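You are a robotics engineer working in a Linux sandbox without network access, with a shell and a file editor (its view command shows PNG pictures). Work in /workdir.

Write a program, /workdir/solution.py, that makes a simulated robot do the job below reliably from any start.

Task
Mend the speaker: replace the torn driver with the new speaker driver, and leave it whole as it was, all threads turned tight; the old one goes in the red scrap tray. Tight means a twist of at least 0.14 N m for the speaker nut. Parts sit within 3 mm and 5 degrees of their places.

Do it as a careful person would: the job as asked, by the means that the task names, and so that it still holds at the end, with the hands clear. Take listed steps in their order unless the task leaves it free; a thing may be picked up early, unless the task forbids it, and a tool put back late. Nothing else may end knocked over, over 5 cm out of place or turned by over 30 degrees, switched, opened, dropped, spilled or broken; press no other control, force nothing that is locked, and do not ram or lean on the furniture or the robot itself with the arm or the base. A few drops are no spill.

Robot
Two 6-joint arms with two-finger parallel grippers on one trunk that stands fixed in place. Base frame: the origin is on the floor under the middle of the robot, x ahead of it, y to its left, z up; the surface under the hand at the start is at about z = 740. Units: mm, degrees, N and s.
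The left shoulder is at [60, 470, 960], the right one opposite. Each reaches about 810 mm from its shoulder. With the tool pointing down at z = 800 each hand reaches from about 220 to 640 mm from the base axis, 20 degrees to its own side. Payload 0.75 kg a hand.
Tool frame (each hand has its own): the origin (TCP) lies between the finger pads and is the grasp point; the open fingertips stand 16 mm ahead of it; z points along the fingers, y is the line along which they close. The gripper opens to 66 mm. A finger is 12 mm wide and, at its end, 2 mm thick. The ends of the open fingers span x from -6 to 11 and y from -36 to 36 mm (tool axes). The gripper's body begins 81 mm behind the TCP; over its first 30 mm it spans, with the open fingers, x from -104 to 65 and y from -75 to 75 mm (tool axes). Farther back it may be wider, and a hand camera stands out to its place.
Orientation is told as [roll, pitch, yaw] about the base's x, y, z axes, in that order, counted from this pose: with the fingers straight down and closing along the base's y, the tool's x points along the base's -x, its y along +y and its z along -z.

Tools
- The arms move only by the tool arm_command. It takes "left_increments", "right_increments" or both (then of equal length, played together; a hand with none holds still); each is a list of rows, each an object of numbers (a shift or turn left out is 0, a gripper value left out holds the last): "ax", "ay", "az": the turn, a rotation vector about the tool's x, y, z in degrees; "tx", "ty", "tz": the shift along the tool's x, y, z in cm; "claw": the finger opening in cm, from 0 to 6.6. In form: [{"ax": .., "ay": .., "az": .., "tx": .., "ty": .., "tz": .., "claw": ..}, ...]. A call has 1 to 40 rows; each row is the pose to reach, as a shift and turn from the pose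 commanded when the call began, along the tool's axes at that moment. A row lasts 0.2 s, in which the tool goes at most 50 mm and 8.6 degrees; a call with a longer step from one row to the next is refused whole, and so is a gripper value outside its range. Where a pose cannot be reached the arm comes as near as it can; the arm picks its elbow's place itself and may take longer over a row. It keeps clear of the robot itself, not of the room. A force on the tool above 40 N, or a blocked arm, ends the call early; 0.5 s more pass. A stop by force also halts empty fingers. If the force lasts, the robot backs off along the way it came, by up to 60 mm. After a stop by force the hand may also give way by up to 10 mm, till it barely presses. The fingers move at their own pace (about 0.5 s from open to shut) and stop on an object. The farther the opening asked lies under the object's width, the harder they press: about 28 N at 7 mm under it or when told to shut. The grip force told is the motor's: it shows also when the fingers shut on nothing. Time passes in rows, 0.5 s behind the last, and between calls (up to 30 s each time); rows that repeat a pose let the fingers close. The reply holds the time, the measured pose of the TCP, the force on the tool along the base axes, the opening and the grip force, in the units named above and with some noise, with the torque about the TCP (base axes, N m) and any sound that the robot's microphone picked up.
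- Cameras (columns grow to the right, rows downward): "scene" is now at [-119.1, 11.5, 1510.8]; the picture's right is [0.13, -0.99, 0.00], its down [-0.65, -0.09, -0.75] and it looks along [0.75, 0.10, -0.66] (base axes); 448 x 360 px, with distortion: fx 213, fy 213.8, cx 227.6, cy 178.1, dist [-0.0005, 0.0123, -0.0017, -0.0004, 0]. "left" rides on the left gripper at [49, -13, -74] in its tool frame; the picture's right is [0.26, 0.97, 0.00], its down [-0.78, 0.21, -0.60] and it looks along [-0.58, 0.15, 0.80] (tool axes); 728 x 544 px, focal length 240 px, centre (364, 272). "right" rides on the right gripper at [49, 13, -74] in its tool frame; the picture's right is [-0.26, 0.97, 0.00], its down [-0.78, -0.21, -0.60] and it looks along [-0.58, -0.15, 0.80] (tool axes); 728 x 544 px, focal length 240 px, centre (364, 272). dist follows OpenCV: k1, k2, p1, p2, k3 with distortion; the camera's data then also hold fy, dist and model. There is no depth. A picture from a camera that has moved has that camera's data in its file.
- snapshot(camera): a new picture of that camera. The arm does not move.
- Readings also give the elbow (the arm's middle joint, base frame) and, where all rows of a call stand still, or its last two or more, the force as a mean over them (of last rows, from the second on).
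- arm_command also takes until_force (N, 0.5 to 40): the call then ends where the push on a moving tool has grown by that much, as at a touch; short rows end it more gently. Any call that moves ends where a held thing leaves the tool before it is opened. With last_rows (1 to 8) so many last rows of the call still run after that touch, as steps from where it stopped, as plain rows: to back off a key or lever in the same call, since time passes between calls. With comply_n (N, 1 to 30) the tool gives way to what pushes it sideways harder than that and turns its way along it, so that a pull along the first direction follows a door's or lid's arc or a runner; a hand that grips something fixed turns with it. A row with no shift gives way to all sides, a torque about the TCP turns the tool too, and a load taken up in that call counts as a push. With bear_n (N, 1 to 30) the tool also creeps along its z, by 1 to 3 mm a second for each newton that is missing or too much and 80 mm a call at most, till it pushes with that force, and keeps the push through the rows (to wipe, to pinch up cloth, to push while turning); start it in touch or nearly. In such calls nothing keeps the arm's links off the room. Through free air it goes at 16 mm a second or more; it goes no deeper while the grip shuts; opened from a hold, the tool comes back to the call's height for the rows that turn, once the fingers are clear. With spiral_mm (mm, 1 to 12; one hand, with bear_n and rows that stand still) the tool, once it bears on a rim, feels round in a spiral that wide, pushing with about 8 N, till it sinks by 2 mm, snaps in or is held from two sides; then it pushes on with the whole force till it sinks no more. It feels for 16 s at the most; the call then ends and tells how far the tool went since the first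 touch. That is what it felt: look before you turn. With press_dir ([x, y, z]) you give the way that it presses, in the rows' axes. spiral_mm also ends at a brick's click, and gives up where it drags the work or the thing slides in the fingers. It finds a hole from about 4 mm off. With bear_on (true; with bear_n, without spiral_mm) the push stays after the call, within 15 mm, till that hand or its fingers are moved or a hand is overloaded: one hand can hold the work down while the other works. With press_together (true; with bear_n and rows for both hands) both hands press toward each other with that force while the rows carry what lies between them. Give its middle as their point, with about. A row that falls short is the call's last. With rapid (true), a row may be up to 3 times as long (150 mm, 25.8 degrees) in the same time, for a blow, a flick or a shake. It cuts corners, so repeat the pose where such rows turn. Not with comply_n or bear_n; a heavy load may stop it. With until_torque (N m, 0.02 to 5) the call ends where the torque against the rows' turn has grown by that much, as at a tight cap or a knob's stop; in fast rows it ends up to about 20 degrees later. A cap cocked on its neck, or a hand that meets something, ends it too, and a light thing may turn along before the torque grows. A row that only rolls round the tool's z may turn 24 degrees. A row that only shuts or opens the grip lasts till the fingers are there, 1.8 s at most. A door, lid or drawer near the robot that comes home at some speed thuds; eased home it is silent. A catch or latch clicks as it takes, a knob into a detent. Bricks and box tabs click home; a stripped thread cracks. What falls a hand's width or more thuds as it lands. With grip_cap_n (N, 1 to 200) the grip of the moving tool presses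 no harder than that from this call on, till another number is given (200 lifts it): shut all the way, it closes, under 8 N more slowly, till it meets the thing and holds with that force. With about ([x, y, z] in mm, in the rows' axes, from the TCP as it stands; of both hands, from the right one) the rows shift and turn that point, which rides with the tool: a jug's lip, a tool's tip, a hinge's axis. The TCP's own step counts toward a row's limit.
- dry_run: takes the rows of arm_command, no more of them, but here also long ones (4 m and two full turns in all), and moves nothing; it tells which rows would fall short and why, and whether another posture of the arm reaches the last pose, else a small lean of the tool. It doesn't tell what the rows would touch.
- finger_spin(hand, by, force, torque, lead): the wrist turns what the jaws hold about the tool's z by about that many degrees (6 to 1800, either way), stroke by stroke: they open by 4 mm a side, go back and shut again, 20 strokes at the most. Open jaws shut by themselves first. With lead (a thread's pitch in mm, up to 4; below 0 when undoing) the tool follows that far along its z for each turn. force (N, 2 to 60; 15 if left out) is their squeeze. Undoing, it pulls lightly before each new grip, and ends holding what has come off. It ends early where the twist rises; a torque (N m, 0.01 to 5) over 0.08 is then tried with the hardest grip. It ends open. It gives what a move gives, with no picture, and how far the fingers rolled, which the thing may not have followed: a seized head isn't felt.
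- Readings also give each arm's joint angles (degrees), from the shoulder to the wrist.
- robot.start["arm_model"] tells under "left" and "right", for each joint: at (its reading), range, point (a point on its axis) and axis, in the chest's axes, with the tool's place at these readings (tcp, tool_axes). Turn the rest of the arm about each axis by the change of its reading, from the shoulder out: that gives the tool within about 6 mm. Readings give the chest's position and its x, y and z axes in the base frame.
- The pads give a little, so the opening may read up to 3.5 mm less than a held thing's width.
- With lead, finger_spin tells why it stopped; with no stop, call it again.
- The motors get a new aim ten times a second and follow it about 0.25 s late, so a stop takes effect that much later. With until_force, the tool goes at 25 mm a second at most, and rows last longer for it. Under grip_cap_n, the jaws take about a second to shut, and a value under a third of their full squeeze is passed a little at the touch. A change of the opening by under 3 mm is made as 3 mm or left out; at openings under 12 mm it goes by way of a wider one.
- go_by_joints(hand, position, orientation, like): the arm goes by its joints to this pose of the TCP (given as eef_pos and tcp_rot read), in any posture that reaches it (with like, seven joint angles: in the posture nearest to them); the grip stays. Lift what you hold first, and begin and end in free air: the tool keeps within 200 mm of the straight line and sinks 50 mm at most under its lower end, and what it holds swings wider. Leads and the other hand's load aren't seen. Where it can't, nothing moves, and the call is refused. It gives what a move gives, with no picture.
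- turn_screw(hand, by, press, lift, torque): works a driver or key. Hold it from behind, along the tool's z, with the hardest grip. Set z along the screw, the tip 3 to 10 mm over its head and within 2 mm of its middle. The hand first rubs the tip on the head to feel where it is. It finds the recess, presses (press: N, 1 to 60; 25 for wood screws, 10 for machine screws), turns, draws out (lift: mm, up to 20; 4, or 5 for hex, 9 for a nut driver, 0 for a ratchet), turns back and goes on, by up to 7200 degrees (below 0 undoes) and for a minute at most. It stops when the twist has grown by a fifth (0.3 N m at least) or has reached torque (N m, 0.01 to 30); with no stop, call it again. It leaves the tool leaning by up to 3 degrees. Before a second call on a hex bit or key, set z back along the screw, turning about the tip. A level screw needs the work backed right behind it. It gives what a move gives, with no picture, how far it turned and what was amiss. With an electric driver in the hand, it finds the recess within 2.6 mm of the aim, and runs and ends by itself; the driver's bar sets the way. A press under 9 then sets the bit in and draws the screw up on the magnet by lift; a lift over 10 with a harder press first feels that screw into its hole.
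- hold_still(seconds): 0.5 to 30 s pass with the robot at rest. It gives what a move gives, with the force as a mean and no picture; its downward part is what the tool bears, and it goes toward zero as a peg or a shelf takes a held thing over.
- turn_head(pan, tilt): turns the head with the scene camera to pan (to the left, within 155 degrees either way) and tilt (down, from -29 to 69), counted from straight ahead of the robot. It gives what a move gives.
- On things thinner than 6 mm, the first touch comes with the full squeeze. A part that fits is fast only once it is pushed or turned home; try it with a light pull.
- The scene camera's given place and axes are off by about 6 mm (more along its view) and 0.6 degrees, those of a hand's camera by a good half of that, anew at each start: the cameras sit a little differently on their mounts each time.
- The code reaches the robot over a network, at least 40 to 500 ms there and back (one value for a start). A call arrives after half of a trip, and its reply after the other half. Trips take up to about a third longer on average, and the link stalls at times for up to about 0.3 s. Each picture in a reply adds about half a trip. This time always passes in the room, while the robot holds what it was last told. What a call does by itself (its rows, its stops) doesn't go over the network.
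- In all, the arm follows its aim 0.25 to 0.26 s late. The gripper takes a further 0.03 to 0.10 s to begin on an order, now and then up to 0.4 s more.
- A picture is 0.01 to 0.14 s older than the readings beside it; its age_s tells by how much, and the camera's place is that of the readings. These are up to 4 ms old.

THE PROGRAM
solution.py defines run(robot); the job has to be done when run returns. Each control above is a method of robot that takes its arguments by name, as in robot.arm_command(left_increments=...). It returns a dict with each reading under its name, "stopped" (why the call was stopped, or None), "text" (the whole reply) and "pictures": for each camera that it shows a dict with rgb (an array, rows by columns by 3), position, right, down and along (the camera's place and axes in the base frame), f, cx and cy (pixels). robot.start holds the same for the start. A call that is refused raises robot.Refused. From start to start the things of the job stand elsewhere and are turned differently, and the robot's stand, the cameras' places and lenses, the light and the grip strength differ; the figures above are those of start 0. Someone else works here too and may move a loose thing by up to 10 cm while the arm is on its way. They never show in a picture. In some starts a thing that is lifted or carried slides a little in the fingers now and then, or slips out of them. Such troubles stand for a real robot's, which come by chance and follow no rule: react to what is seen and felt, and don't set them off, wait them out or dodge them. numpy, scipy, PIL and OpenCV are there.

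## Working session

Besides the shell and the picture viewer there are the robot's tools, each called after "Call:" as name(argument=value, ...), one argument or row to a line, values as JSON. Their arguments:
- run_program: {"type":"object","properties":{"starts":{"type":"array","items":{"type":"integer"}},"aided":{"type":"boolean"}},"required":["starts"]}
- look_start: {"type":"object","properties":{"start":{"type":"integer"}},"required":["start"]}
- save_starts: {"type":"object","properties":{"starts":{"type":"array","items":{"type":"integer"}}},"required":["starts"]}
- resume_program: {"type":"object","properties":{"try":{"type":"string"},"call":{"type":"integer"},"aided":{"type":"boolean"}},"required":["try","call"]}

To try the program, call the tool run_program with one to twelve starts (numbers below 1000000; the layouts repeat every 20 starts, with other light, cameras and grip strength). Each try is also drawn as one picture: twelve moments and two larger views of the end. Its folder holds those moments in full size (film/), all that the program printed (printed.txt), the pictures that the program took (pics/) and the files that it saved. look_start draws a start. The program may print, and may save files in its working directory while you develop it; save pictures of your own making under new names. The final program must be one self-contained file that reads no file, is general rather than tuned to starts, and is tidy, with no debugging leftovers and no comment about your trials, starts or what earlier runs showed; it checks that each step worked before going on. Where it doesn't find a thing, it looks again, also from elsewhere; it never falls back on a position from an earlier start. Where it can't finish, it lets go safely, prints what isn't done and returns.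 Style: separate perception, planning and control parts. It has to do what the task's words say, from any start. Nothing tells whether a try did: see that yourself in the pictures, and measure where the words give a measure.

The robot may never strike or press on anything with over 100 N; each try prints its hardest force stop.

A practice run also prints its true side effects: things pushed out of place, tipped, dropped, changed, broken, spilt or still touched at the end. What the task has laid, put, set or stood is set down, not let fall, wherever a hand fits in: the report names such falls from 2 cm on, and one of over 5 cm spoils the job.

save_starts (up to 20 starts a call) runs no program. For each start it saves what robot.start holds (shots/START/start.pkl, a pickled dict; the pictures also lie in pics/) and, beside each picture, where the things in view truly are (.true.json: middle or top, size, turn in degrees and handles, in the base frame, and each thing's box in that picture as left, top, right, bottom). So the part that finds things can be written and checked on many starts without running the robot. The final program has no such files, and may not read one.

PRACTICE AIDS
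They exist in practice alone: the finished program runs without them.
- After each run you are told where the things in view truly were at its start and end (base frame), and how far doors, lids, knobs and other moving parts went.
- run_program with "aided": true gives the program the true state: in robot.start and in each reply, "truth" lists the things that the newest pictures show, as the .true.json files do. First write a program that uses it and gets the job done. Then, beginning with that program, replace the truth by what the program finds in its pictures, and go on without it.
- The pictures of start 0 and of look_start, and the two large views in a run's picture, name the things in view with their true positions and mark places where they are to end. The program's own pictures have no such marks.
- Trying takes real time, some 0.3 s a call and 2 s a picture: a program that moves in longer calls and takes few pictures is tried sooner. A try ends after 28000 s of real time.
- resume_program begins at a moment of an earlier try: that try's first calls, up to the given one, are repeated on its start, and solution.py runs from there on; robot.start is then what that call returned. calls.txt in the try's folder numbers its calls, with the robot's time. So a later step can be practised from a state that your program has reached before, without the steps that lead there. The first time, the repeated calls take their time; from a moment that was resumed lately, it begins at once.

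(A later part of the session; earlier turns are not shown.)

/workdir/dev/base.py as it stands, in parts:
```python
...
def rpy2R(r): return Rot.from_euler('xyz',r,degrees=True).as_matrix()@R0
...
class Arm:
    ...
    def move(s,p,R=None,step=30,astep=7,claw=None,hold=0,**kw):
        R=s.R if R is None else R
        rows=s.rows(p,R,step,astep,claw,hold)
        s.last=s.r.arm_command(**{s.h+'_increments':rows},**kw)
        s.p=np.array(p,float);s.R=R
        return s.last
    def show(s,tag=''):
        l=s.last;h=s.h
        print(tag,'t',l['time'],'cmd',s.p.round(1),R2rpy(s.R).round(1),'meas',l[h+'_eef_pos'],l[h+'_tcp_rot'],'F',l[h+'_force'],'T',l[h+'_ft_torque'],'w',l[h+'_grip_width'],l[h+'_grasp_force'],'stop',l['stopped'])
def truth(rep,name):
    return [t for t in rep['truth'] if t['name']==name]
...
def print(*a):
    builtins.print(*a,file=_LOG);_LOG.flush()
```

View /workdir/pics/a.png

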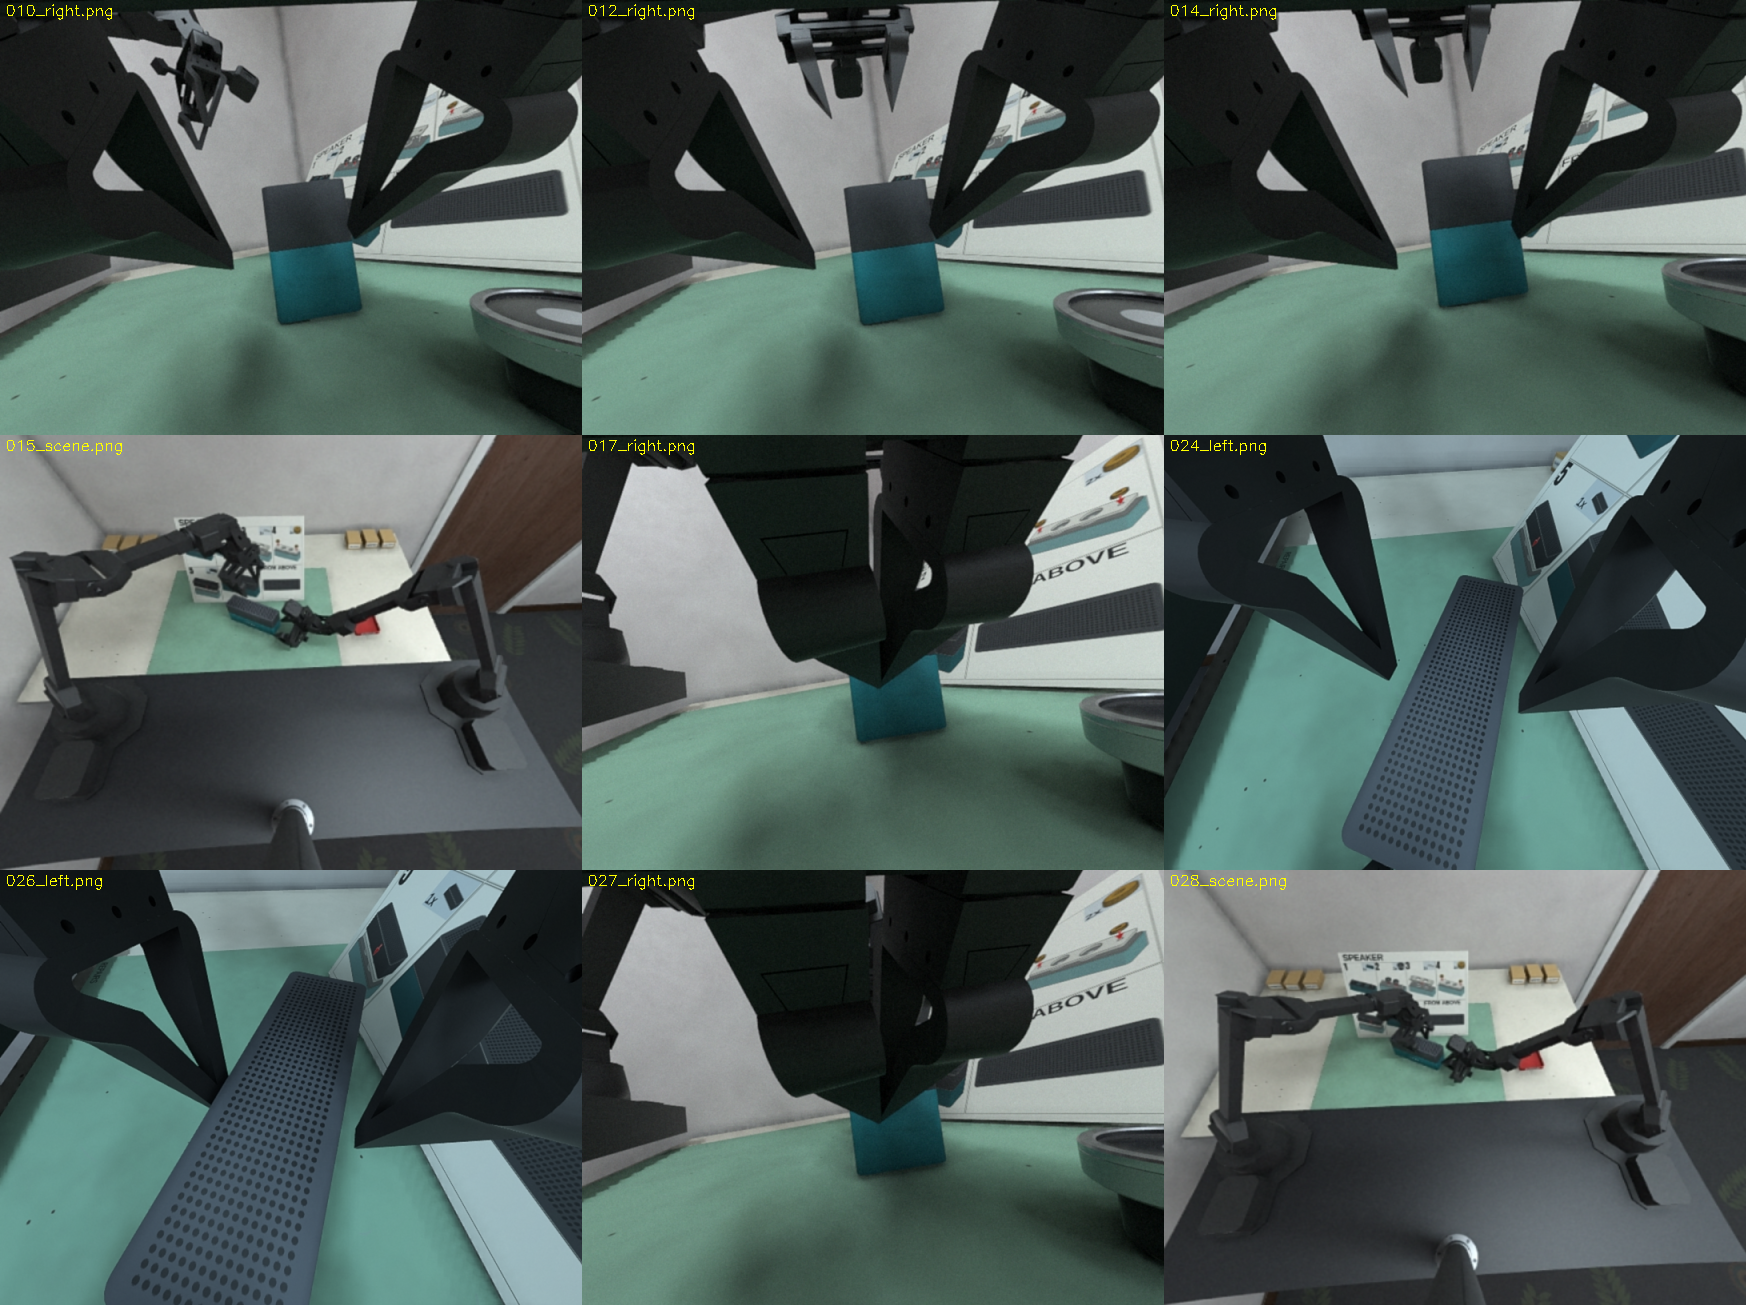

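```bash
cd /workdir; cat > dev/lib.py <<'EOF'
import numpy as np, cv2, pickle, json, glob, sys
from scipy.spatial.transform import Rotation as Rot
np.set_printoptions(precision=2,suppress=True,linewidth=200)
src=open('/workdir/dev/base.py').read().split('import builtins')[0]
exec(src)
def start(i): return pickle.load(open(f'/workdir/shots/{i}/start.pkl','rb'))
def truths(i):
    d={}
    for c in ['scene','left','right']:
        for t in json.load(open(f'/workdir/shots/{i}/pics/000_{c}.true.json'))['things']: d[t['name']]=t
    return d
def loadpic(f):
    p=json.load(open(f[:-4]+'.json'));p['rgb']=cv2.imread(f)[:,:,::-1].copy()
    for k in('position','right','down','along'):p[k]=np.array(p[k])
    return p
EOF
python3 -c "
exec(open('dev/lib.py').read())
for i in range(20):
    s=start(i);o=[]
    for h in('left','right'):
        p=s['pictures'][h];R=rpy2R(s[h+'_tcp_rot']);t=np.array(s[h+'_eef_pos'])
        o+=[R.T@(p['position']-t),(R.T@p['along']*100).round(1),p['f'],p['cx'],p['cy'],p.get('dist')]
    p=s['pictures']['scene']
    print(i,*o,p['f'],p['position'])
ims=[cv2.rotate(cv2.imread(f'shots/{i}/pics/000_left.png'),cv2.ROTATE_180) for i in (1,2,3,5,8,12,13,19,17)]
cv2.imwrite('pics/a.png',cv2.resize(np.vstack([np.hstack(ims[k:k+3]) for k in (0,3,6)]),None,fx=.8,fy=.8,interpolation=cv2.INTER_AREA))
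"
```

```text
0 [ 48.79 -12.22 -74.49] [-57.8  15.2  80.2] 240.3 364.0 272.0 None [ 48.53  12.13 -73.18] [-57.8 -15.4  80.1] 240.3 364.0 272.0 None 213.0 [-119.1   11.5 1510.8]
1 [ 48.   -13.11 -74.04] [-57.7  15.2  80.3] 240.3 364.0 272.0 None [ 49.05  12.76 -73.6 ] [-57.7 -15.4  80.2] 240.3 364.0 272.0 None 223.5 [-132.6   23.4 1493.9]
2 [ 48.48 -13.46 -74.26] [-57.7  15.2  80.3] 240.3 364.0 272.0 None [ 48.94  13.12 -73.26] [-57.7 -15.3  80.2] 240.3 364.0 272.0 None 187.2 [-120.7    7.7 1507.1]
3 [ 49.14 -12.97 -74.59] [-57.6  15.3  80.3] 240.3 364.0 272.0 None [ 47.84  13.2  -73.47] [-57.6 -15.2  80.3] 240.3 364.0 272.0 None 185.2 [-142.8   -5.9 1479.8]
4 [ 49.18 -13.02 -74.12] [-57.8  15.3  80.2] 240.3 364.0 272.0 None [ 48.28  12.87 -73.09] [-57.9 -15.3  80.1] 240.3 364.0 272.0 None 192.3 [-137.8   -5.  1484.3]
5 [ 48.25 -13.37 -74.42] [-57.8  15.4  80.1] 240.3 364.0 272.0 None [ 48.71  12.91 -73.59] [-57.7 -15.2  80.2] 240.3 364.0 272.0 None 200.0 [-141.2  -12.3 1482. ]
6 [ 49.23 -12.94 -74.21] [-57.7  15.3  80.3] 240.3 364.0 272.0 None [ 48.55  12.97 -73.2 ] [-57.7 -15.3  80.2] 240.3 364.0 272.0 None 176.3 [-124.7    5.4 1500. ]
7 [ 48.61 -11.93 -74.34] [-57.4  15.3  80.4] 240.3 364.0 272.0 None [ 48.57  12.23 -73.19] [-57.5 -15.1  80.4] 240.3 364.0 272.0 None 173.9 [-124.     6.9 1501.3]
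8 [ 47.57 -12.95 -74.38] [-57.6  15.4  80.3] 240.3 364.0 272.0 None [ 49.07  13.13 -73.26] [-57.7 -15.   80.3] 240.3 364.0 272.0 None 207.7 [-134.8    1.3 1487.1]
9 [ 48.79 -12.35 -74.18] [-57.6  15.2  80.3] 240.3 364.0 272.0 None [ 48.58  12.3  -73.15] [-57.6 -15.3  80.3] 240.3 364.0 272.0 None 175.9 [-123.5   12.  1503. ]
10 [ 49.14 -12.89 -73.97] [-57.9  15.3  80.1] 240.3 364.0 272.0 None [ 47.98  13.21 -73.35] [-57.9 -15.2  80.1] 240.3 364.0 272.0 None 235.1 [-130.8  -15.3 1493.6]
11 [ 49.49 -12.9  -74.43] [-57.8  15.3  80.2] 240.3 364.0 272.0 None [ 48.02  13.2  -73.03] [-57.7 -15.3  80.2] 240.3 364.0 272.0 None 203.0 [-121.6    6.3 1505.1]
12 [ 47.91 -13.55 -74.33] [-57.5  15.3  80.4] 240.3 364.0 272.0 None [ 49.37  13.13 -72.87] [-57.6 -15.3  80.3] 240.3 364.0 272.0 None 196.2 [-149.    -2.1 1474.7]
13 [ 48.15 -12.48 -74.21] [-57.7  15.4  80.2] 240.3 364.0 272.0 None [ 48.63  12.45 -73.36] [-57.7 -15.3  80.2] 240.3 364.0 272.0 None 203.0 [-142.9  -10.9 1480.3]
14 [ 48.93 -13.13 -74.33] [-57.7  15.4  80.2] 240.3 364.0 272.0 None [ 45.98  12.85 -69.95] [-57.8 -15.1  80.2] 240.3 364.0 272.0 None 179.5 [-131.5   21.7 1494.6]
15 [ 49.24 -12.21 -74.43] [-57.9  15.2  80.1] 240.3 364.0 272.0 None [ 47.82  12.73 -73.1 ] [-57.8 -15.3  80.2] 240.3 364.0 272.0 None 180.1 [-127.6   13.8 1497.4]
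16 [ 49.2  -12.71 -74.12] [-57.6  15.5  80.3] 240.3 364.0 272.0 None [ 48.46  13.08 -73.01] [-57.6 -15.   80.3] 240.3 364.0 272.0 None 171.2 [-118.5   -3.8 1510.7]
17 [ 49.4  -13.25 -74.37] [-57.7  15.3  80.2] 240.3 364.0 272.0 None [ 48.35  13.18 -72.97] [-57.7 -15.2  80.2] 240.3 364.0 272.0 None 206.2 [-119.7   -5.5 1506.5]
18 [ 48.89 -12.13 -74.3 ] [-57.6  15.2  80.3] 240.3 364.0 272.0 None [ 48.13  12.08 -73.02] [-57.5 -15.2  80.4] 240.3 364.0 272.0 None 234.7 [-128.5   -2.8 1494.6]
19 [ 48.04 -13.83 -74.46] [-57.6  15.3  80.3] 240.3 364.0 272.0 None [ 48.82  13.59 -73.25] [-57.7 -15.3  80.3] 240.3 364.0 272.0 None 185.3 [-121.1   -9.8 1506.5]
```

View /workdir/pics/a.png

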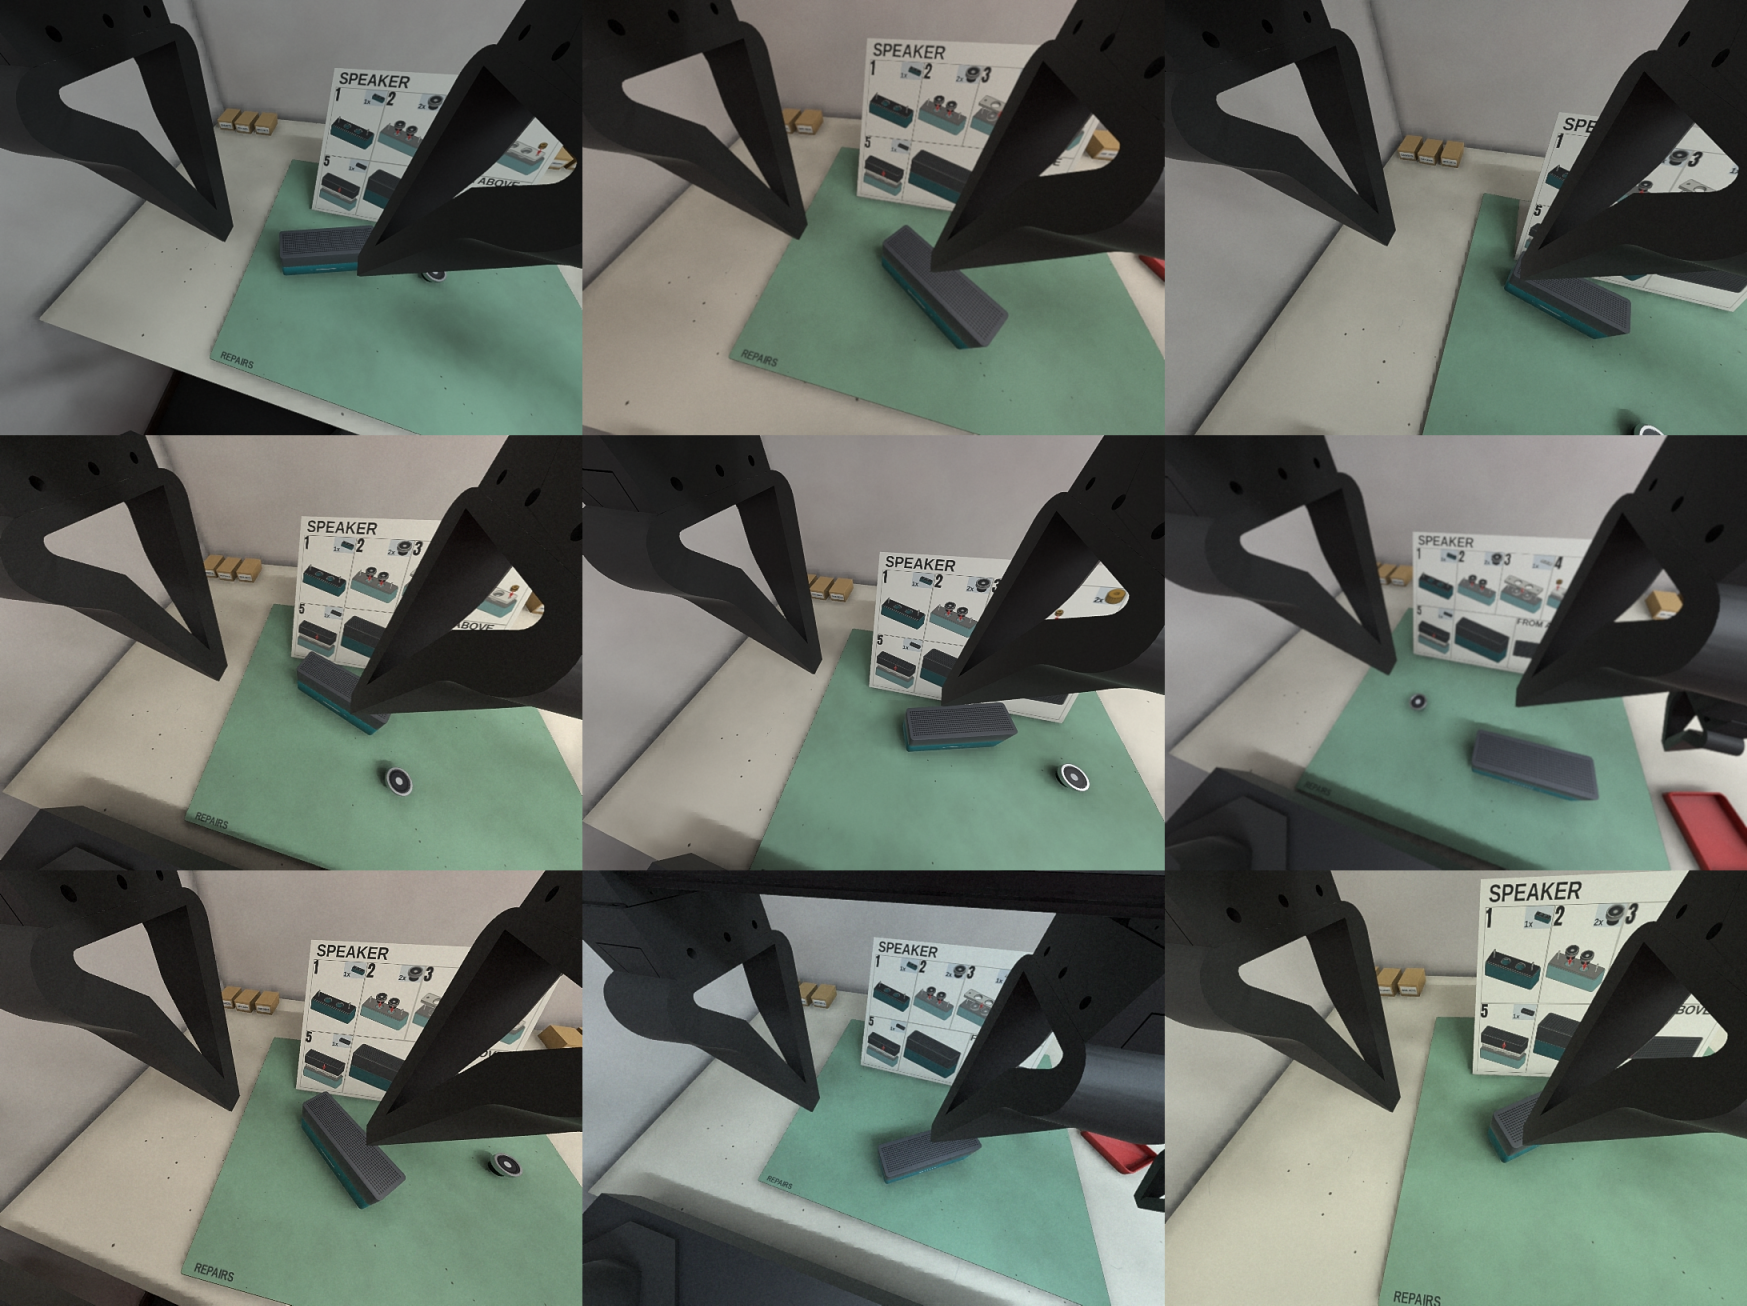

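```bash
cd /workdir; cat >> dev/base.py <<'EOF'
DATA=[]
def shot(robot,A,tag=''):
    r=robot.snapshot(camera=A.h);p=r['pictures'][A.h]
    DATA.append(dict(tag=tag,hand=A.h,pic=p,pos=A.last[A.h+'_eef_pos'],rot=A.last[A.h+'_tcp_rot'],q=A.last[A.h+'_joint angles'],w=A.last[A.h+'_grip_width'],truth=r.get('truth')))
def dump(): pickle.dump(DATA,open('data.pkl','wb'))
def extra(rep): return [l for l in rep['text'].split('\n') if not l.startswith(('left_','right_','chest','head pan','time:')) and 'joints allow' not in l]
EOF
cat > dev/e1.py <<'EOF'
def run(robot):
    b=truth(robot.start,'speaker grille')[0];c=np.array(b['centre']);yaw=b['yaw']
    A=Arm(robot,'left');B=Arm(robot,'right')
    B.move([330,-200,1020],rpy2R([0,0,0]))
    p0=np.r_[c[:2],900.]
    def go(p,r,tag,claw=None):
        A.move(p,rpy2R(r),hold=3,claw=claw);print(extra(A.last));A.show(tag);shot(robot,A,tag)
    y0=yaw+90
    go(p0+[0,0,60],[0,0,y0],'hi')
    for w in (66,50,35,20,0): go(p0,[0,0,y0],'w',w)
    for d in (-60,-30,30,60,90,120): go(p0,[0,0,y0+d],'z',66)
    for d in ([-60,0,0],[0,80,0],[0,-60,0],[-60,60,40]): go(p0+d,[0,0,y0],'t')
    for d in ([15,0],[-15,0],[0,-20],[0,15]): go(p0,d+[y0],'r')
    A.move([330,300,1020],rpy2R([0,0,0]))
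    A=B
    p0=np.array([380,-20,900.])
    for w in (66,50,35,20,0): go(p0,[0,-10,70],'w',w)
    for d in (-40,-20,20,40): go(p0,[0,-10,70+d],'z',66)
    dump()
EOF
cat dev/base.py dev/e1.py > solution.py
```

```text
(no output)
```

Call:
run_program(
  starts=[13,19,4],
  aided=true,
)

```text
start 13: the program ran to its end; ended at 69 s after 60 calls; force stops 0; side effects: none; picture: runs/008_start13/film.png
truly, at the start (base frame, mm): speaker body middle [448.0, 166.0, 789.0], turned -133.0 degrees; speaker driver middle [498.0, -118.0, 763.0], turned -148.0 degrees; speaker grille middle [448.0, 166.0, 817.0], turned -133.0 degrees; red scrap tray top [436.0, -394.0, 744.0], turned -122.0 degrees; work board middle [521.0, 68.0, 745.0], turned -86.0 degrees; scrap tray middle [436.0, -394.0, 750.0], turned -122.0 degrees; speaker leaflet middle [695.0, 81.0, 883.0], turned -86.0 degrees
truly, at the end (base frame, mm): speaker body middle [448.0, 166.0, 789.0], turned -133.0 degrees; speaker driver middle [498.0, -118.0, 763.0], turned -148.0 degrees; speaker grille middle [448.0, 166.0, 817.0], turned -133.0 degrees; red scrap tray top [436.0, -394.0, 744.0], turned -122.0 degrees; work board middle [521.0, 68.0, 745.0], turned -86.0 degrees; speaker leaflet middle [695.0, 81.0, 883.0], turned -86.0 degrees; scrap tray middle [436.0, -394.0, 750.0], turned -122.0 degrees

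start 19: the program ran to its end; ended at 96 s after 60 calls; force stops 0; side effects: none; picture: runs/008_start19/film.png
truly, at the start (base frame, mm): speaker body middle [390.0, 91.0, 789.0], turned -59.0 degrees; speaker driver middle [522.0, -113.0, 763.0], turned -22.0 degrees; speaker grille middle [390.0, 91.0, 817.0], turned -59.0 degrees; red scrap tray top [530.0, -321.0, 744.0], turned -54.0 degrees; work board middle [522.0, 89.0, 745.0], turned -92.0 degrees; scrap tray middle [530.0, -321.0, 750.0], turned -54.0 degrees; speaker leaflet middle [695.0, 82.0, 883.0], turned -92.0 degrees
truly, at the end (base frame, mm): speaker body middle [390.0, 91.0, 789.0], turned -59.0 degrees; speaker driver middle [522.0, -113.0, 763.0], turned -22.0 degrees; speaker grille middle [390.0, 91.0, 817.0], turned -59.0 degrees; red scrap tray top [530.0, -321.0, 744.0], turned -54.0 degrees; work board middle [522.0, 89.0, 745.0], turned -92.0 degrees; speaker leaflet middle [695.0, 82.0, 883.0], turned -92.0 degrees; scrap tray middle [530.0, -321.0, 750.0], turned -54.0 degrees

start 4: the program ran to its end; ended at 69 s after 60 calls; force stops 0; side effects: none; picture: runs/008_start4/film.png
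truly, at the start (base frame, mm): speaker body middle [422.0, 101.0, 789.0], turned -120.0 degrees; speaker driver middle [393.0, -67.0, 763.0], turned -46.0 degrees; speaker grille middle [422.0, 101.0, 817.0], turned -120.0 degrees; red scrap tray top [398.0, -292.0, 744.0], turned -86.0 degrees; scrap tray middle [398.0, -292.0, 750.0], turned -86.0 degrees; work board middle [452.0, 130.0, 745.0], turned -91.0 degrees; speaker leaflet middle [626.0, 128.0, 883.0], turned -91.0 degrees
truly, at the end (base frame, mm): speaker body middle [422.0, 101.0, 789.0], turned -120.0 degrees; speaker driver middle [393.0, -67.0, 763.0], turned -46.0 degrees; speaker grille middle [422.0, 101.0, 817.0], turned -120.0 degrees; red scrap tray top [398.0, -292.0, 744.0], turned -86.0 degrees; work board middle [452.0, 130.0, 745.0], turned -91.0 degrees; speaker leaflet middle [626.0, 128.0, 883.0], turned -91.0 degrees; scrap tray middle [398.0, -292.0, 750.0], turned -86.0 degrees
```

```bash
cd /workdir; cat > dev/ef.py <<'EOF'
exec(open('/workdir/dev/lib.py').read())
from scipy.optimize import least_squares
from scipy.ndimage import map_coordinates
def camT(p):
    R=np.array([p['right'],p['down'],p['along']]).T;U,_,V=np.linalg.svd(R);return U@V,np.array(p['position'],float)
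def proj(P,R,t,p):
    c=(P-t)@R;return c[:,:2]/c[:,2:3]*p['f']+[p['cx'],p['cy']],c[:,2]
def rrect(a,b,r,z,step=4):
    P=[];N=[]
    for sx,sy,a0 in((1,1,0),(-1,1,90),(-1,-1,180),(1,-1,270)):
        for an in np.radians(a0+np.array([15,45,75])):
            n=np.array([np.cos(an),np.sin(an),0]);P.append(np.array([sx*(a-r),sy*(b-r),z])+r*n);N.append(n)
    for s in(1,-1):
        for x in np.arange(-(a-r)+1,a-r,step):P.append([x,s*b,z]);N.append([0,s,0])
        for y in np.arange(-(b-r)+1,b-r,step/2):P.append([s*a,y,z]);N.append([s,0,0])
    P=np.array(P,float);N=np.array(N,float)
    return P,np.cross([0,0,1],N),N
def speaker_edges(eye,r=6):
    P=[];T=[]
    for z,alls in((838,1),(796,0),(750,0)):
        p,t,n=rrect(90,28,r,z);vis=((eye-p)*n).sum(1)/np.linalg.norm(eye-p,axis=1)
        k=(vis<-0.02)|(vis>.1) if alls else vis>.12
        P.append(p[k]);T.append(t[k])
    return np.vstack(P),np.vstack(T)
def sample(img,uv):
    return cv2.remap(img,uv[...,0].astype(np.float32),uv[...,1].astype(np.float32),cv2.INTER_LINEAR,borderMode=cv2.BORDER_REPLICATE)
def search(img,uv,n,rng):
    s=np.arange(-rng-1,rng+1.01,.5)
    tt=np.c_[-n[:,1],n[:,0]]
    pr=sum(sample(img,uv[:,None]+s[None,:,None]*n[:,None]+k*tt[:,None]) for k in(-1,0,1))/3
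    g=np.linalg.norm(pr[:,4:]-pr[:,:-4],axis=2);s=s[2:-2]
    i=np.clip(g.argmax(1),1,len(s)-2);k=np.arange(len(i))
    a,b,c=g[k,i-1],g[k,i],g[k,i+1]
    return s[i]+.5*np.clip(.5*(a-c)/np.minimum(a-2*b+c,-1e-9),-1,1),b
def fit_closed(p,c,yaw,draw=None,r=6):
    img=np.sqrt(cv2.GaussianBlur(p['rgb'].astype(np.float32),(0,0),.8)/255)
    R,t=camT(p);Ro=Rot.from_euler('z',yaw,degrees=True).as_matrix();o=np.r_[c[:2],0]
    R=Ro.T@R;t=Ro.T@(t-o);piv=np.array([0,0,820.])
    g=p['rgb'].astype(float).max(2);dark=cv2.dilate((cv2.GaussianBlur(g,(0,0),1.5)<45).astype(np.uint8),np.ones((7,7)))
    def pose(x):
        d=Rot.from_rotvec(x[3:],degrees=True).as_matrix();return d@R,d@(t-piv)+piv+x[:3]
    def setup(x):
        Rc,tc=pose(x);P,T=speaker_edges(tc,r);uv,z=proj(P,Rc,tc,p);u2,_=proj(P+T*.1,Rc,tc,p)
        k=(z>5)&(uv[:,0]>3)&(uv[:,0]<724)&(uv[:,1]>3)&(uv[:,1]<540)
        k[k]=dark[uv[k,1].astype(int),uv[k,0].astype(int)]==0
        d=(u2-uv)[k];d/=np.linalg.norm(d,axis=1)[:,None]
        return P[k],uv[k],np.c_[-d[:,1],d[:,0]]
    best=None
    rs=np.random.RandomState(0)
    for tr in range(12):
        x=np.zeros(6) if tr==0 else rs.randn(6)*[5,5,3,2,2,2]
        for rng in(14,10,6,4,2.5,2):
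            P,uv,n=setup(x);off,st=search(img,uv,n,rng);tg=uv+off[:,None]*n;w=np.clip(st/.05,0,1)
            f=lambda y:np.r_[((proj(P,*pose(y),p)[0]-tg)*n).sum(1)*w,y/[20,20,20,8,8,8]]
            x=least_squares(f,x,loss='cauchy',f_scale=max(.4,rng/5),max_nfev=10).x
        res=((proj(P,*pose(x),p)[0]-tg)*n).sum(1);sc=((np.abs(res)<.7)*w).mean()
        if best is None or sc>best[0]:best=(sc,x,np.median(np.abs(res)),P,res)
        if sc>.85:break
    sc,x,med,P,res=best
    Rc,tc=pose(x)
    if draw is not None:
        for q,e in zip(proj(P,Rc,tc,p)[0],res):cv2.circle(draw,(int(q[0]*8),int(q[1]*8)),8,(0,255,0) if abs(e)<.7 else (0,0,255),-1,cv2.LINE_AA,3)
    return Ro@Rc,Ro@tc+o,sc,med
if __name__=='__main__':
  for s in (13,19,4):
    D=pickle.load(open(f'/workdir/runs/008_start{s}/data.pkl','rb'));b=truths(s)['speaker body'];ims=[]
    for d in D:
        p=d['pic'];im=p['rgb'][:,:,::-1].copy()
        Rc,tc,sc,med=fit_closed(p,b['centre'],b['yaw'],im);R,t=camT(p);Rt=rpy2R(d['rot'])
        d['true']=(Rc,tc,sc)
        w=Rot.from_matrix(Rc@R.T).as_rotvec(degrees=True)
        tcp=Rc@R.T@(np.array(d['pos'])-t)+tc-d['pos']
        print(s,d['hand'][0],d['tag'],np.array(d['rot']).round(),'%.2f %.2f'%(sc,med),'rot w',w.round(1),'tool',(Rt.T@w).round(1),'tcp w',tcp.round(1),'tool',(Rt.T@tcp).round(1))
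        ims.append(cv2.resize(cv2.rotate(im,cv2.ROTATE_180),None,fx=.5,fy=.5,interpolation=cv2.INTER_AREA))
    pickle.dump(D,open(f'/workdir/dev/cal{s}.pkl','wb'))
    ims.append(ims[0]*0);cv2.imwrite(f'/workdir/pics/cal{s}.png',np.vstack([np.hstack(ims[k:k+5]) for k in range(0,30,5)]))
EOF
time python3 dev/ef.py
```

```text
13 l hi [  0.   0. -43.] 0.95 0.05 rot w [-0.1 -3.1  0.5] tool [-2.  -2.3 -0.5] tcp w [ 2.7 -1.8 -6.1] tool [-3.2  0.5  6.1]
13 l w [  0.  -0. -43.] 0.91 0.07 rot w [ 0.4 -2.9  0.4] tool [-2.3 -1.9 -0.4] tcp w [ 3.  -3.3 -6.2] tool [-4.4 -0.3  6.2]
13 l w [ -0.  -0. -43.] 0.93 0.09 rot w [ 0.1 -2.8  0.2] tool [-2.  -2.  -0.2] tcp w [ 3.3 -2.5 -6.1] tool [-4.1  0.4  6.2]
13 l w [ -0.  -0. -43.] 0.86 0.15 rot w [-1.1 -4.5  0.3] tool [-2.3 -4.  -0.3] tcp w [-15.6  -4.6   9.7] tool [  8.2 -14.1  -9.7]
13 l w [  0.   0. -43.] 0.88 0.12 rot w [-1.1 -4.2  0.3] tool [-2.1 -3.8 -0.3] tcp w [-15.3  -4.3  10. ] tool [  8.3 -13.6 -10. ]
13 l w [  0.   0. -43.] 0.94 0.07 rot w [ 0.1 -2.8  0.2] tool [-2.  -1.9 -0.2] tcp w [ 3.4 -2.8 -6.2] tool [-4.4  0.3  6.2]
13 l z [  -0.    0. -103.] 1.00 0.03 rot w [ 0.4 -2.5  0.2] tool [-2.3  1.  -0.2] tcp w [ 4.1 -7.7 -6.5] tool [-6.6  5.7  6.5]
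13 l z [ -0.   0. -74.] 0.88 0.07 rot w [ 6.6 -3.4  2.7] tool [-5.2  5.3 -2.7] tcp w [ -3.9 -17.1  -2. ] tool [-15.4  -8.6   2. ]
13 l z [  0.   0. -13.] 0.99 0.04 rot w [ 0.3 -3.   0.3] tool [-1.  -2.8 -0.3] tcp w [ 1.3 -1.4 -6.4] tool [-1.6 -1.1  6.4]
13 l z [ 0.  0. 17.] 0.97 0.06 rot w [ 0.2 -3.   0.3] tool [ 0.7 -2.9 -0.3] tcp w [-1.3 -0.3 -6.9] tool [1.3 0.  6.9]
13 l z [ 0.  0. 47.] 0.99 0.06 rot w [ 0.5 -3.   0.2] tool [ 1.8 -2.4 -0.2] tcp w [-3.9 -1.8 -6.7] tool [4.  1.6 6.7]
13 l z [ 0. -0. 76.] 1.00 0.04 rot w [ 0.5 -3.   0.2] tool [ 2.8 -1.2 -0.2] tcp w [-5.5 -3.2 -7. ] tool [4.4 4.6 7. ]
13 l t [  0.   1. -42.] 0.95 0.13 rot w [ 0.1 -2.2 -0.2] tool [-1.5 -1.5  0.2] tcp w [ 3.8 -3.  -6. ] tool [-4.9  0.3  6. ]
13 l t [ -0.   1. -43.] 0.98 0.13 rot w [ 1.3 -2.5  0.2] tool [-2.7 -0.9 -0.3] tcp w [ 2.8 -2.4 -4.5] tool [-3.8  0.1  4.4]
13 l t [  0.   0. -43.] 0.99 0.09 rot w [ 0.  -2.7  0.4] tool [-1.8 -1.9 -0.4] tcp w [ 3.6 -3.4 -6.7] tool [-5.  -0.   6.7]
13 l t [  0.   0. -43.] 0.99 0.06 rot w [ 0.8 -2.3  0.2] tool [-2.1 -1.2 -0.2] tcp w [ 3.  -3.3 -4. ] tool [-4.5 -0.3  4. ]
13 l r [ 15.   0. -43.] 0.89 0.11 rot w [-0.3 -2.7 -0.4] tool [-1.6 -2.2 -0.1] tcp w [ 3.8 -3.6 -3.4] tool [-5.2 -0.9  3.2]
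13 l r [-15.   0. -43.] 0.95 0.09 rot w [ 0.6 -2.6  0.7] tool [-2.2 -1.6 -0.3] tcp w [ 2.3 -1.7 -9.4] tool [-2.9  2.8  9. ]
13 l r [ -0. -19. -43.] 0.91 0.18 rot w [ 0.2 -2.2 -0.2] tool [-1.5 -1.5  0.7] tcp w [ 3.3 -4.6 -3.7] tool [-4.1 -1.1  5.3]
13 l r [ -0.  15. -43.] 0.94 0.07 rot w [ 0.6 -2.7  0.4] tool [-2.  -1.6 -0.9] tcp w [ 2.9 -1.6 -7.9] tool [-5.2  0.8  6.8]
13 r w [ -0. -10.  70.] 0.78 0.17 rot w [-0.8 -1.1 -1.4] tool [1.5 0.4 1.2] tcp w [-4.3 -3.9 -8.4] tool [6.5 2.7 7.4]
13 r w [ -0. -10.  70.] 0.87 0.16 rot w [-0.9 -1.  -1.3] tool [1.5 0.5 1.1] tcp w [-4.4 -4.4 -8.1] tool [7.  2.6 7. ]
13 r w [  0. -10.  70.] 0.86 0.15 rot w [-0.8 -0.9 -1.4] tool [1.3 0.4 1.2] tcp w [-4.6 -4.9 -7.9] tool [7.4 2.6 6.7]
13 r w [ -0. -10.  70.] 0.87 0.12 rot w [-6.5  0.9 -7.2] tool [2.6 6.4 6.8] tcp w [-25.5  18.3  19.5] tool [-11.7  30.2 -17.9]
13 r w [ -0. -10.  70.] 0.79 0.15 rot w [-1.3  0.7 -1. ] tool [-0.   1.5  1. ] tcp w [-1.3 -8.6  0.9] tool [ 8.2 -1.8 -2.3]
13 r z [  0. -10.  30.] 0.93 0.10 rot w [-1.2  0.6 -0.7] tool [0.8 1.1 0.6] tcp w [ 2.3 -3.4 -1. ] tool [-0.1 -4.   1. ]
13 r z [ -0. -10.  50.] 0.72 0.26 rot w [-0.6 -1.  -1.2] tool [ 1.3 -0.2  1. ] tcp w [-2.6 -2.8 -8.2] tool [5.1 0.2 7.5]
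13 r z [  0. -10.  90.] 0.77 0.19 rot w [-1.1 -1.2 -1.6] tool [1.4 1.1 1.3] tcp w [-5.  -4.8 -8.7] tool [6.3 5.  7.8]
13 r z [ -0. -10. 110.] 0.79 0.27 rot w [-0.7 -1.7 -3.1] tool [1.9 1.3 2.8] tcp w [-9.8 -8.4 -8.3] tool [ 5.9 12.1  7.4]
19 l hi [ 1.  0. 30.] 0.82 0.08 rot w [0.  2.9 1.2] tool [-1.5  2.5 -1.1] tcp w [ 3.7 -2.5 21.8] tool [ -2.   -3.8 -21.8]
19 l w [-1. -0. 30.] 0.76 0.08 rot w [-0.4  2.6  1.3] tool [-1.   2.5 -1.3] tcp w [3.8 7.3 7.7] tool [-7.   4.3 -7.8]
19 l w [-0. -0. 30.] 0.92 0.08 rot w [-0.6  2.4  1.2] tool [-0.7  2.3 -1.2] tcp w [-2.4  4.1  7.7] tool [-0.   4.7 -7.7]
19 l w [-0. -0. 31.] 0.89 0.08 rot w [-0.5  2.4  1.2] tool [-0.8  2.3 -1.2] tcp w [-2.1  4.   7.8] tool [-0.2  4.5 -7.8]
19 l w [-0.  0. 31.] 0.91 0.07 rot w [-0.4  2.4  1.2] tool [-0.9  2.3 -1.2] tcp w [-2.3  3.6  7.6] tool [ 0.2  4.2 -7.6]
19 l w [ 0.  0. 31.] 0.90 0.06 rot w [-0.3  2.4  1.2] tool [-0.9  2.2 -1.2] tcp w [-2.4  3.7  7.5] tool [ 0.2  4.4 -7.5]
19 l z [  0.   0. -29.] 1.00 0.06 rot w [-0.5  2.6  1.4] tool [ 1.7  2.  -1.4] tcp w [-3.4  6.5  7.5] tool [ 6.2  4.  -7.5]
19 l z [ 0. -0.  1.] 0.95 0.08 rot w [-0.5  2.3  1.3] tool [ 0.4  2.3 -1.2] tcp w [-3.6  5.1  7.6] tool [ 3.5  5.1 -7.6]
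19 l z [-0.  0. 60.] 0.99 0.09 rot w [-0.2  2.4  1.3] tool [-1.9  1.4 -1.3] tcp w [-1.   2.7  7.5] tool [-1.9  2.1 -7.5]
19 l z [ 0.  0. 90.] 0.95 0.06 rot w [0.  2.7 1.4] tool [-2.7 -0.1 -1.4] tcp w [1.5 2.1 8. ] tool [-2.1 -1.5 -8. ]
19 l z [  0.   0. 121.] 0.97 0.07 rot w [-0.1  2.7  1.4] tool [-2.4 -1.2 -1.4] tcp w [2.8 3.9 7.7] tool [-1.9 -4.4 -7.7]
19 l z [  0.   0. 126.] 1.00 0.04 rot w [1.3 2.9 0.9] tool [-1.5 -2.8 -0.9] tcp w [2.8 1.4 6.3] tool [ 0.5 -3.1 -6.3]
19 l t [0. 1. 7.] 0.94 0.09 rot w [-0.4  2.8  1.6] tool [ 0.   2.8 -1.6] tcp w [-3.1  4.7  8.6] tool [ 2.6  5.1 -8.5]
19 l t [-0.  1.  7.] 0.97 0.11 rot w [-0.8  2.6  1.4] tool [ 0.5  2.7 -1.4] tcp w [-3.1  3.5  7.2] tool [ 2.7  3.8 -7.2]
19 l t [0. 0. 6.] 0.65 0.35 rot w [-4.7  1.2 -0.4] tool [4.5 1.8 0.5] tcp w [-3.5 12.7  4.3] tool [ 2.1 13.  -4.3]
19 l t [0. 1. 7.] 0.94 0.06 rot w [-1.1  3.5  0.1] tool [ 0.7  3.6 -0.1] tcp w [-6.  19.3 21.7] tool [  3.9  19.9 -21.7]
19 l r [15.  0.  7.] 0.84 0.08 rot w [ 4.6 11.5  5.9] tool [-5.9 12.1 -2.9] tcp w [14.5 -2.  -2.2] tool [-14.2  -4.1   1.1]
19 l r [-14.   1.   7.] 0.95 0.10 rot w [-0.6  2.3  1.3] tool [ 0.4  1.9 -1.8] tcp w [-3.1  5.6  7.7] tool [ 2.5  3.8 -8.9]
19 l r [  0. -20.   6.] 0.99 0.10 rot w [0.1 2.7 2. ] tool [-1.   2.7 -1.8] tcp w [-3.5  6.1  3.8] tool [ 1.3  6.5 -4.4]
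19 l r [ 0. 15.  7.] 0.86 0.11 rot w [-0.2  2.2  0.8] tool [ 0.2  2.2 -0.8] tcp w [-1.4  2.8 11.3] tool [  4.    2.9 -10.6]
19 r w [  0. -10.  69.] 0.85 0.12 rot w [-2.2 -2.6  0.5] tool [ 3.   1.1 -1. ] tcp w [ 2.5  4.3 -5.1] tool [-4.  -0.8  5.9]
19 r w [ -0. -10.  69.] 0.73 0.11 rot w [-2.2 -2.7  0.4] tool [ 3.2  1.1 -1. ] tcp w [ 2.   4.4 -5. ] tool [-3.8 -0.3  5.7]
19 r w [  0. -10.  69.] 0.82 0.10 rot w [-2.4 -2.7  0.2] tool [ 3.3  1.3 -0.8] tcp w [ 2.1  4.6 -4.9] tool [-4.1 -0.4  5.7]
19 r w [ -0. -10.  70.] 0.84 0.08 rot w [-2.1 -2.6  0.5] tool [ 3.  1. -1.] tcp w [ 2.5  3.9 -5. ] tool [-3.5 -1.   5.7]
19 r w [  0. -10.  70.] 0.91 0.07 rot w [-2.7 -3.3  0.1] tool [ 3.9  1.4 -0.8] tcp w [-0.   4.5 -2.5] tool [-3.8  1.6  3.2]
19 r z [ -0. -10.  30.] 0.85 0.15 rot w [-1.2 -3.   0.9] tool [ 2.4 -2.  -1.4] tcp w [ 3.9  2.3 -3.5] tool [-3.8  0.   4.3]
19 r z [  0. -10.  50.] 0.74 0.11 rot w [-2.  -2.9  0.5] tool [ 3.4 -0.4 -1.1] tcp w [ 2.8  3.9 -4. ] tool [-4.1  0.4  4.8]
19 r z [  0. -10.  90.] 0.86 0.13 rot w [-2.4 -2.6  0.3] tool [ 2.6  2.4 -0.7] tcp w [ 1.2  4.2 -6. ] tool [-3.1 -1.2  6.6]
19 r z [  0. -10. 110.] 0.83 0.12 rot w [-2.5 -2.6  0.1] tool [ 1.5  3.3 -0.4] tcp w [ 0.4  3.7 -6.6] tool [-2.2 -1.6  7.1]
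4 l hi [ -0.   0. -30.] 0.57 0.29 rot w [-8.4  2.1  0.7] tool [ 8.3 -2.4 -0.6] tcp w [11.6 17.4  1.1] tool [-1.3 20.8 -1.2]
4 l w [ -0.  -0. -30.] 0.74 0.08 rot w [-5.2 -0.2  2.6] tool [ 4.4 -2.8 -2.6] tcp w [3.6 5.  3.3] tool [-0.6  6.1 -3.4]
4 l w [  0.  -0. -30.] 0.72 0.08 rot w [-5.2 -0.3  2.6] tool [ 4.3 -2.9 -2.7] tcp w [3.4 4.7 3.4] tool [-0.6  5.8 -3.4]
4 l w [  0.   0. -30.] 0.67 0.15 rot w [-10.1  -7.3   2.2] tool [  5.1 -11.4  -2.2] tcp w [-14.8  19.4   2.8] tool [22.6  9.3 -2.7]
4 l w [  0.  -0. -30.] 0.72 0.08 rot w [-5.6 -0.   2.6] tool [ 4.8 -2.8 -2.6] tcp w [4.1 5.8 3.1] tool [-0.7  7.1 -3.1]
4 l w [  0.   0. -30.] 0.71 0.08 rot w [-5.3 -0.2  2.7] tool [ 4.4 -2.9 -2.7] tcp w [3.3 4.7 3.3] tool [-0.5  5.7 -3.3]
4 l z [  0.   0. -90.] 0.74 0.09 rot w [-2.3  6.   3. ] tool [ 6.  -2.3 -3. ] tcp w [11.  -6.1 -5.8] tool [-6.2 11.   5.8]
4 l z [ -0.   0. -60.] 0.83 0.08 rot w [-5.5 -0.2  2.7] tool [ 2.5 -4.9 -2.7] tcp w [2.2 2.7 3.2] tool [ 1.2  3.2 -3.2]
4 l z [ 0.  0. -0.] 0.67 0.13 rot w [-12.6  17.2  -2.2] tool [12.8 17.1  2.2] tcp w [24.2 16.2  6. ] tool [-24.   16.4  -5.9]
4 l z [-0.  0. 30.] 0.98 0.09 rot w [-4.9  0.   2.7] tool [ 4.3  2.4 -2.7] tcp w [-4.4 -5.3  2.9] tool [ 6.5 -2.4 -2.9]
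4 l z [ 0.  0. 59.] 0.93 0.08 rot w [-4.8  0.5  2.8] tool [ 2.   4.4 -2.8] tcp w [-5.2 -4.6  2.6] tool [ 6.6  2.2 -2.6]
4 l z [ 0. -0. 89.] 0.97 0.07 rot w [-2.3  1.2  1.9] tool [-1.1  2.3 -1.9] tcp w [-5.1 -8.1  5.2] tool [ 8.1  5.1 -5.2]
4 l t [  0.   1. -29.] 0.89 0.11 rot w [-5.2  0.9  2.8] tool [ 5.1 -1.7 -2.7] tcp w [-1.8 -3.5  4.2] tool [-0.1 -3.9 -4.2]
4 l t [  0.   1. -30.] 0.66 0.35 rot w [-1.8 -0.2  4.1] tool [ 1.6 -1.  -4. ] tcp w [14.2  5.1 -9.2] tool [-10.   11.5   9.1]
4 l t [  0.   0. -30.] 0.82 0.11 rot w [-7.4 -4.8  2.3] tool [ 4.  -7.8 -2.3] tcp w [-17.6   1.2  21.7] tool [ 15.9  -7.9 -21.6]
4 l t [  0.   1. -30.] 0.93 0.08 rot w [-4.6  0.2  3.1] tool [ 4.1 -2.1 -3.1] tcp w [-4.5 -9.5  5. ] tool [ -0.8 -10.4  -5.1]
4 l r [ 15.   0. -30.] 0.81 0.18 rot w [-7.7 -1.4  1.4] tool [ 6.  -4.5 -2.6] tcp w [-16.1   9.8  16.9] tool [ 18.9   4.8 -16.1]
4 l r [-15.   1. -30.] 0.64 0.21 rot w [-9.3 -5.8  3.3] tool [  5.2 -10.1  -0.7] tcp w [-10.5   6.7  -0.3] tool [12.5  0.7  0.4]
4 l r [  0. -19. -30.] 0.56 0.29 rot w [-7.8 -1.8  2.5] tool [ 4.7 -5.5 -4.2] tcp w [-14.9  10.7  -0.2] tool [17.4  1.7 -5.7]
4 l r [ -0.  15. -30.] 0.66 0.22 rot w [-1.8  4.5  2.5] tool [ 4.4  3.  -1.5] tcp w [10.6  3.9 -0.7] tool [-7.2  8.7 -1.2]
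4 r w [ -0. -10.  69.] 0.88 0.09 rot w [-3.  -2.9  5.6] tool [ 2.8  1.8 -6.1] tcp w [-1.8 -2.3  4.9] tool [ 1.9  0.9 -5.3]
4 r w [ -0. -10.  69.] 0.82 0.12 rot w [-3.1 -3.1  5.5] tool [ 3.   1.8 -6.1] tcp w [-2.3 -1.8  4.6] tool [ 1.7  1.5 -5. ]
4 r w [  0. -10.  69.] 0.86 0.15 rot w [-3.  -3.2  5.2] tool [ 3.1  1.7 -5.8] tcp w [-3.3 -1.9  4.1] tool [ 2.2  2.4 -4.6]
4 r w [ -0. -10.  69.] 0.78 0.15 rot w [-3.2 -3.3  5.1] tool [ 3.3  1.8 -5.8] tcp w [-3.7 -1.3  4.8] tool [ 1.6  3.  -5.1]
4 r w [ -0. -10.  70.] 0.67 0.27 rot w [-11.1  -1.3   4.1] tool [ 4.3  9.9 -5. ] tcp w [  0.9  39.5 -46.5] tool [-28.9  13.2  52.1]
4 r z [ -0. -10.  30.] 0.88 0.13 rot w [-3.3 -2.5  4.9] tool [ 3.2 -0.5 -5.6] tcp w [-3.   3.   3.6] tool [ 0.5  4.  -3.8]
4 r z [ -0. -10.  50.] 0.88 0.10 rot w [-3.2 -3.1  5.2] tool [ 3.5  0.4 -5.8] tcp w [-4.2  0.4  4.6] tool [ 1.6  3.4 -4.9]
4 r z [  0. -10.  90.] 0.94 0.07 rot w [-2.7 -2.9  5.5] tool [ 2.   2.7 -6. ] tcp w [-0.4 -3.8  3.9] tool [ 3.1  0.4 -4.5]
4 r z [  0. -10. 110.] 0.86 0.14 rot w [-2.8 -3.3  5.4] tool [ 1.2  3.7 -5.7] tcp w [ 0.8 -3.3  2.7] tool [ 2.9  0.4 -3.2]
real	0m34.261s
user	0m33.754s
sys	0m0.592s
```

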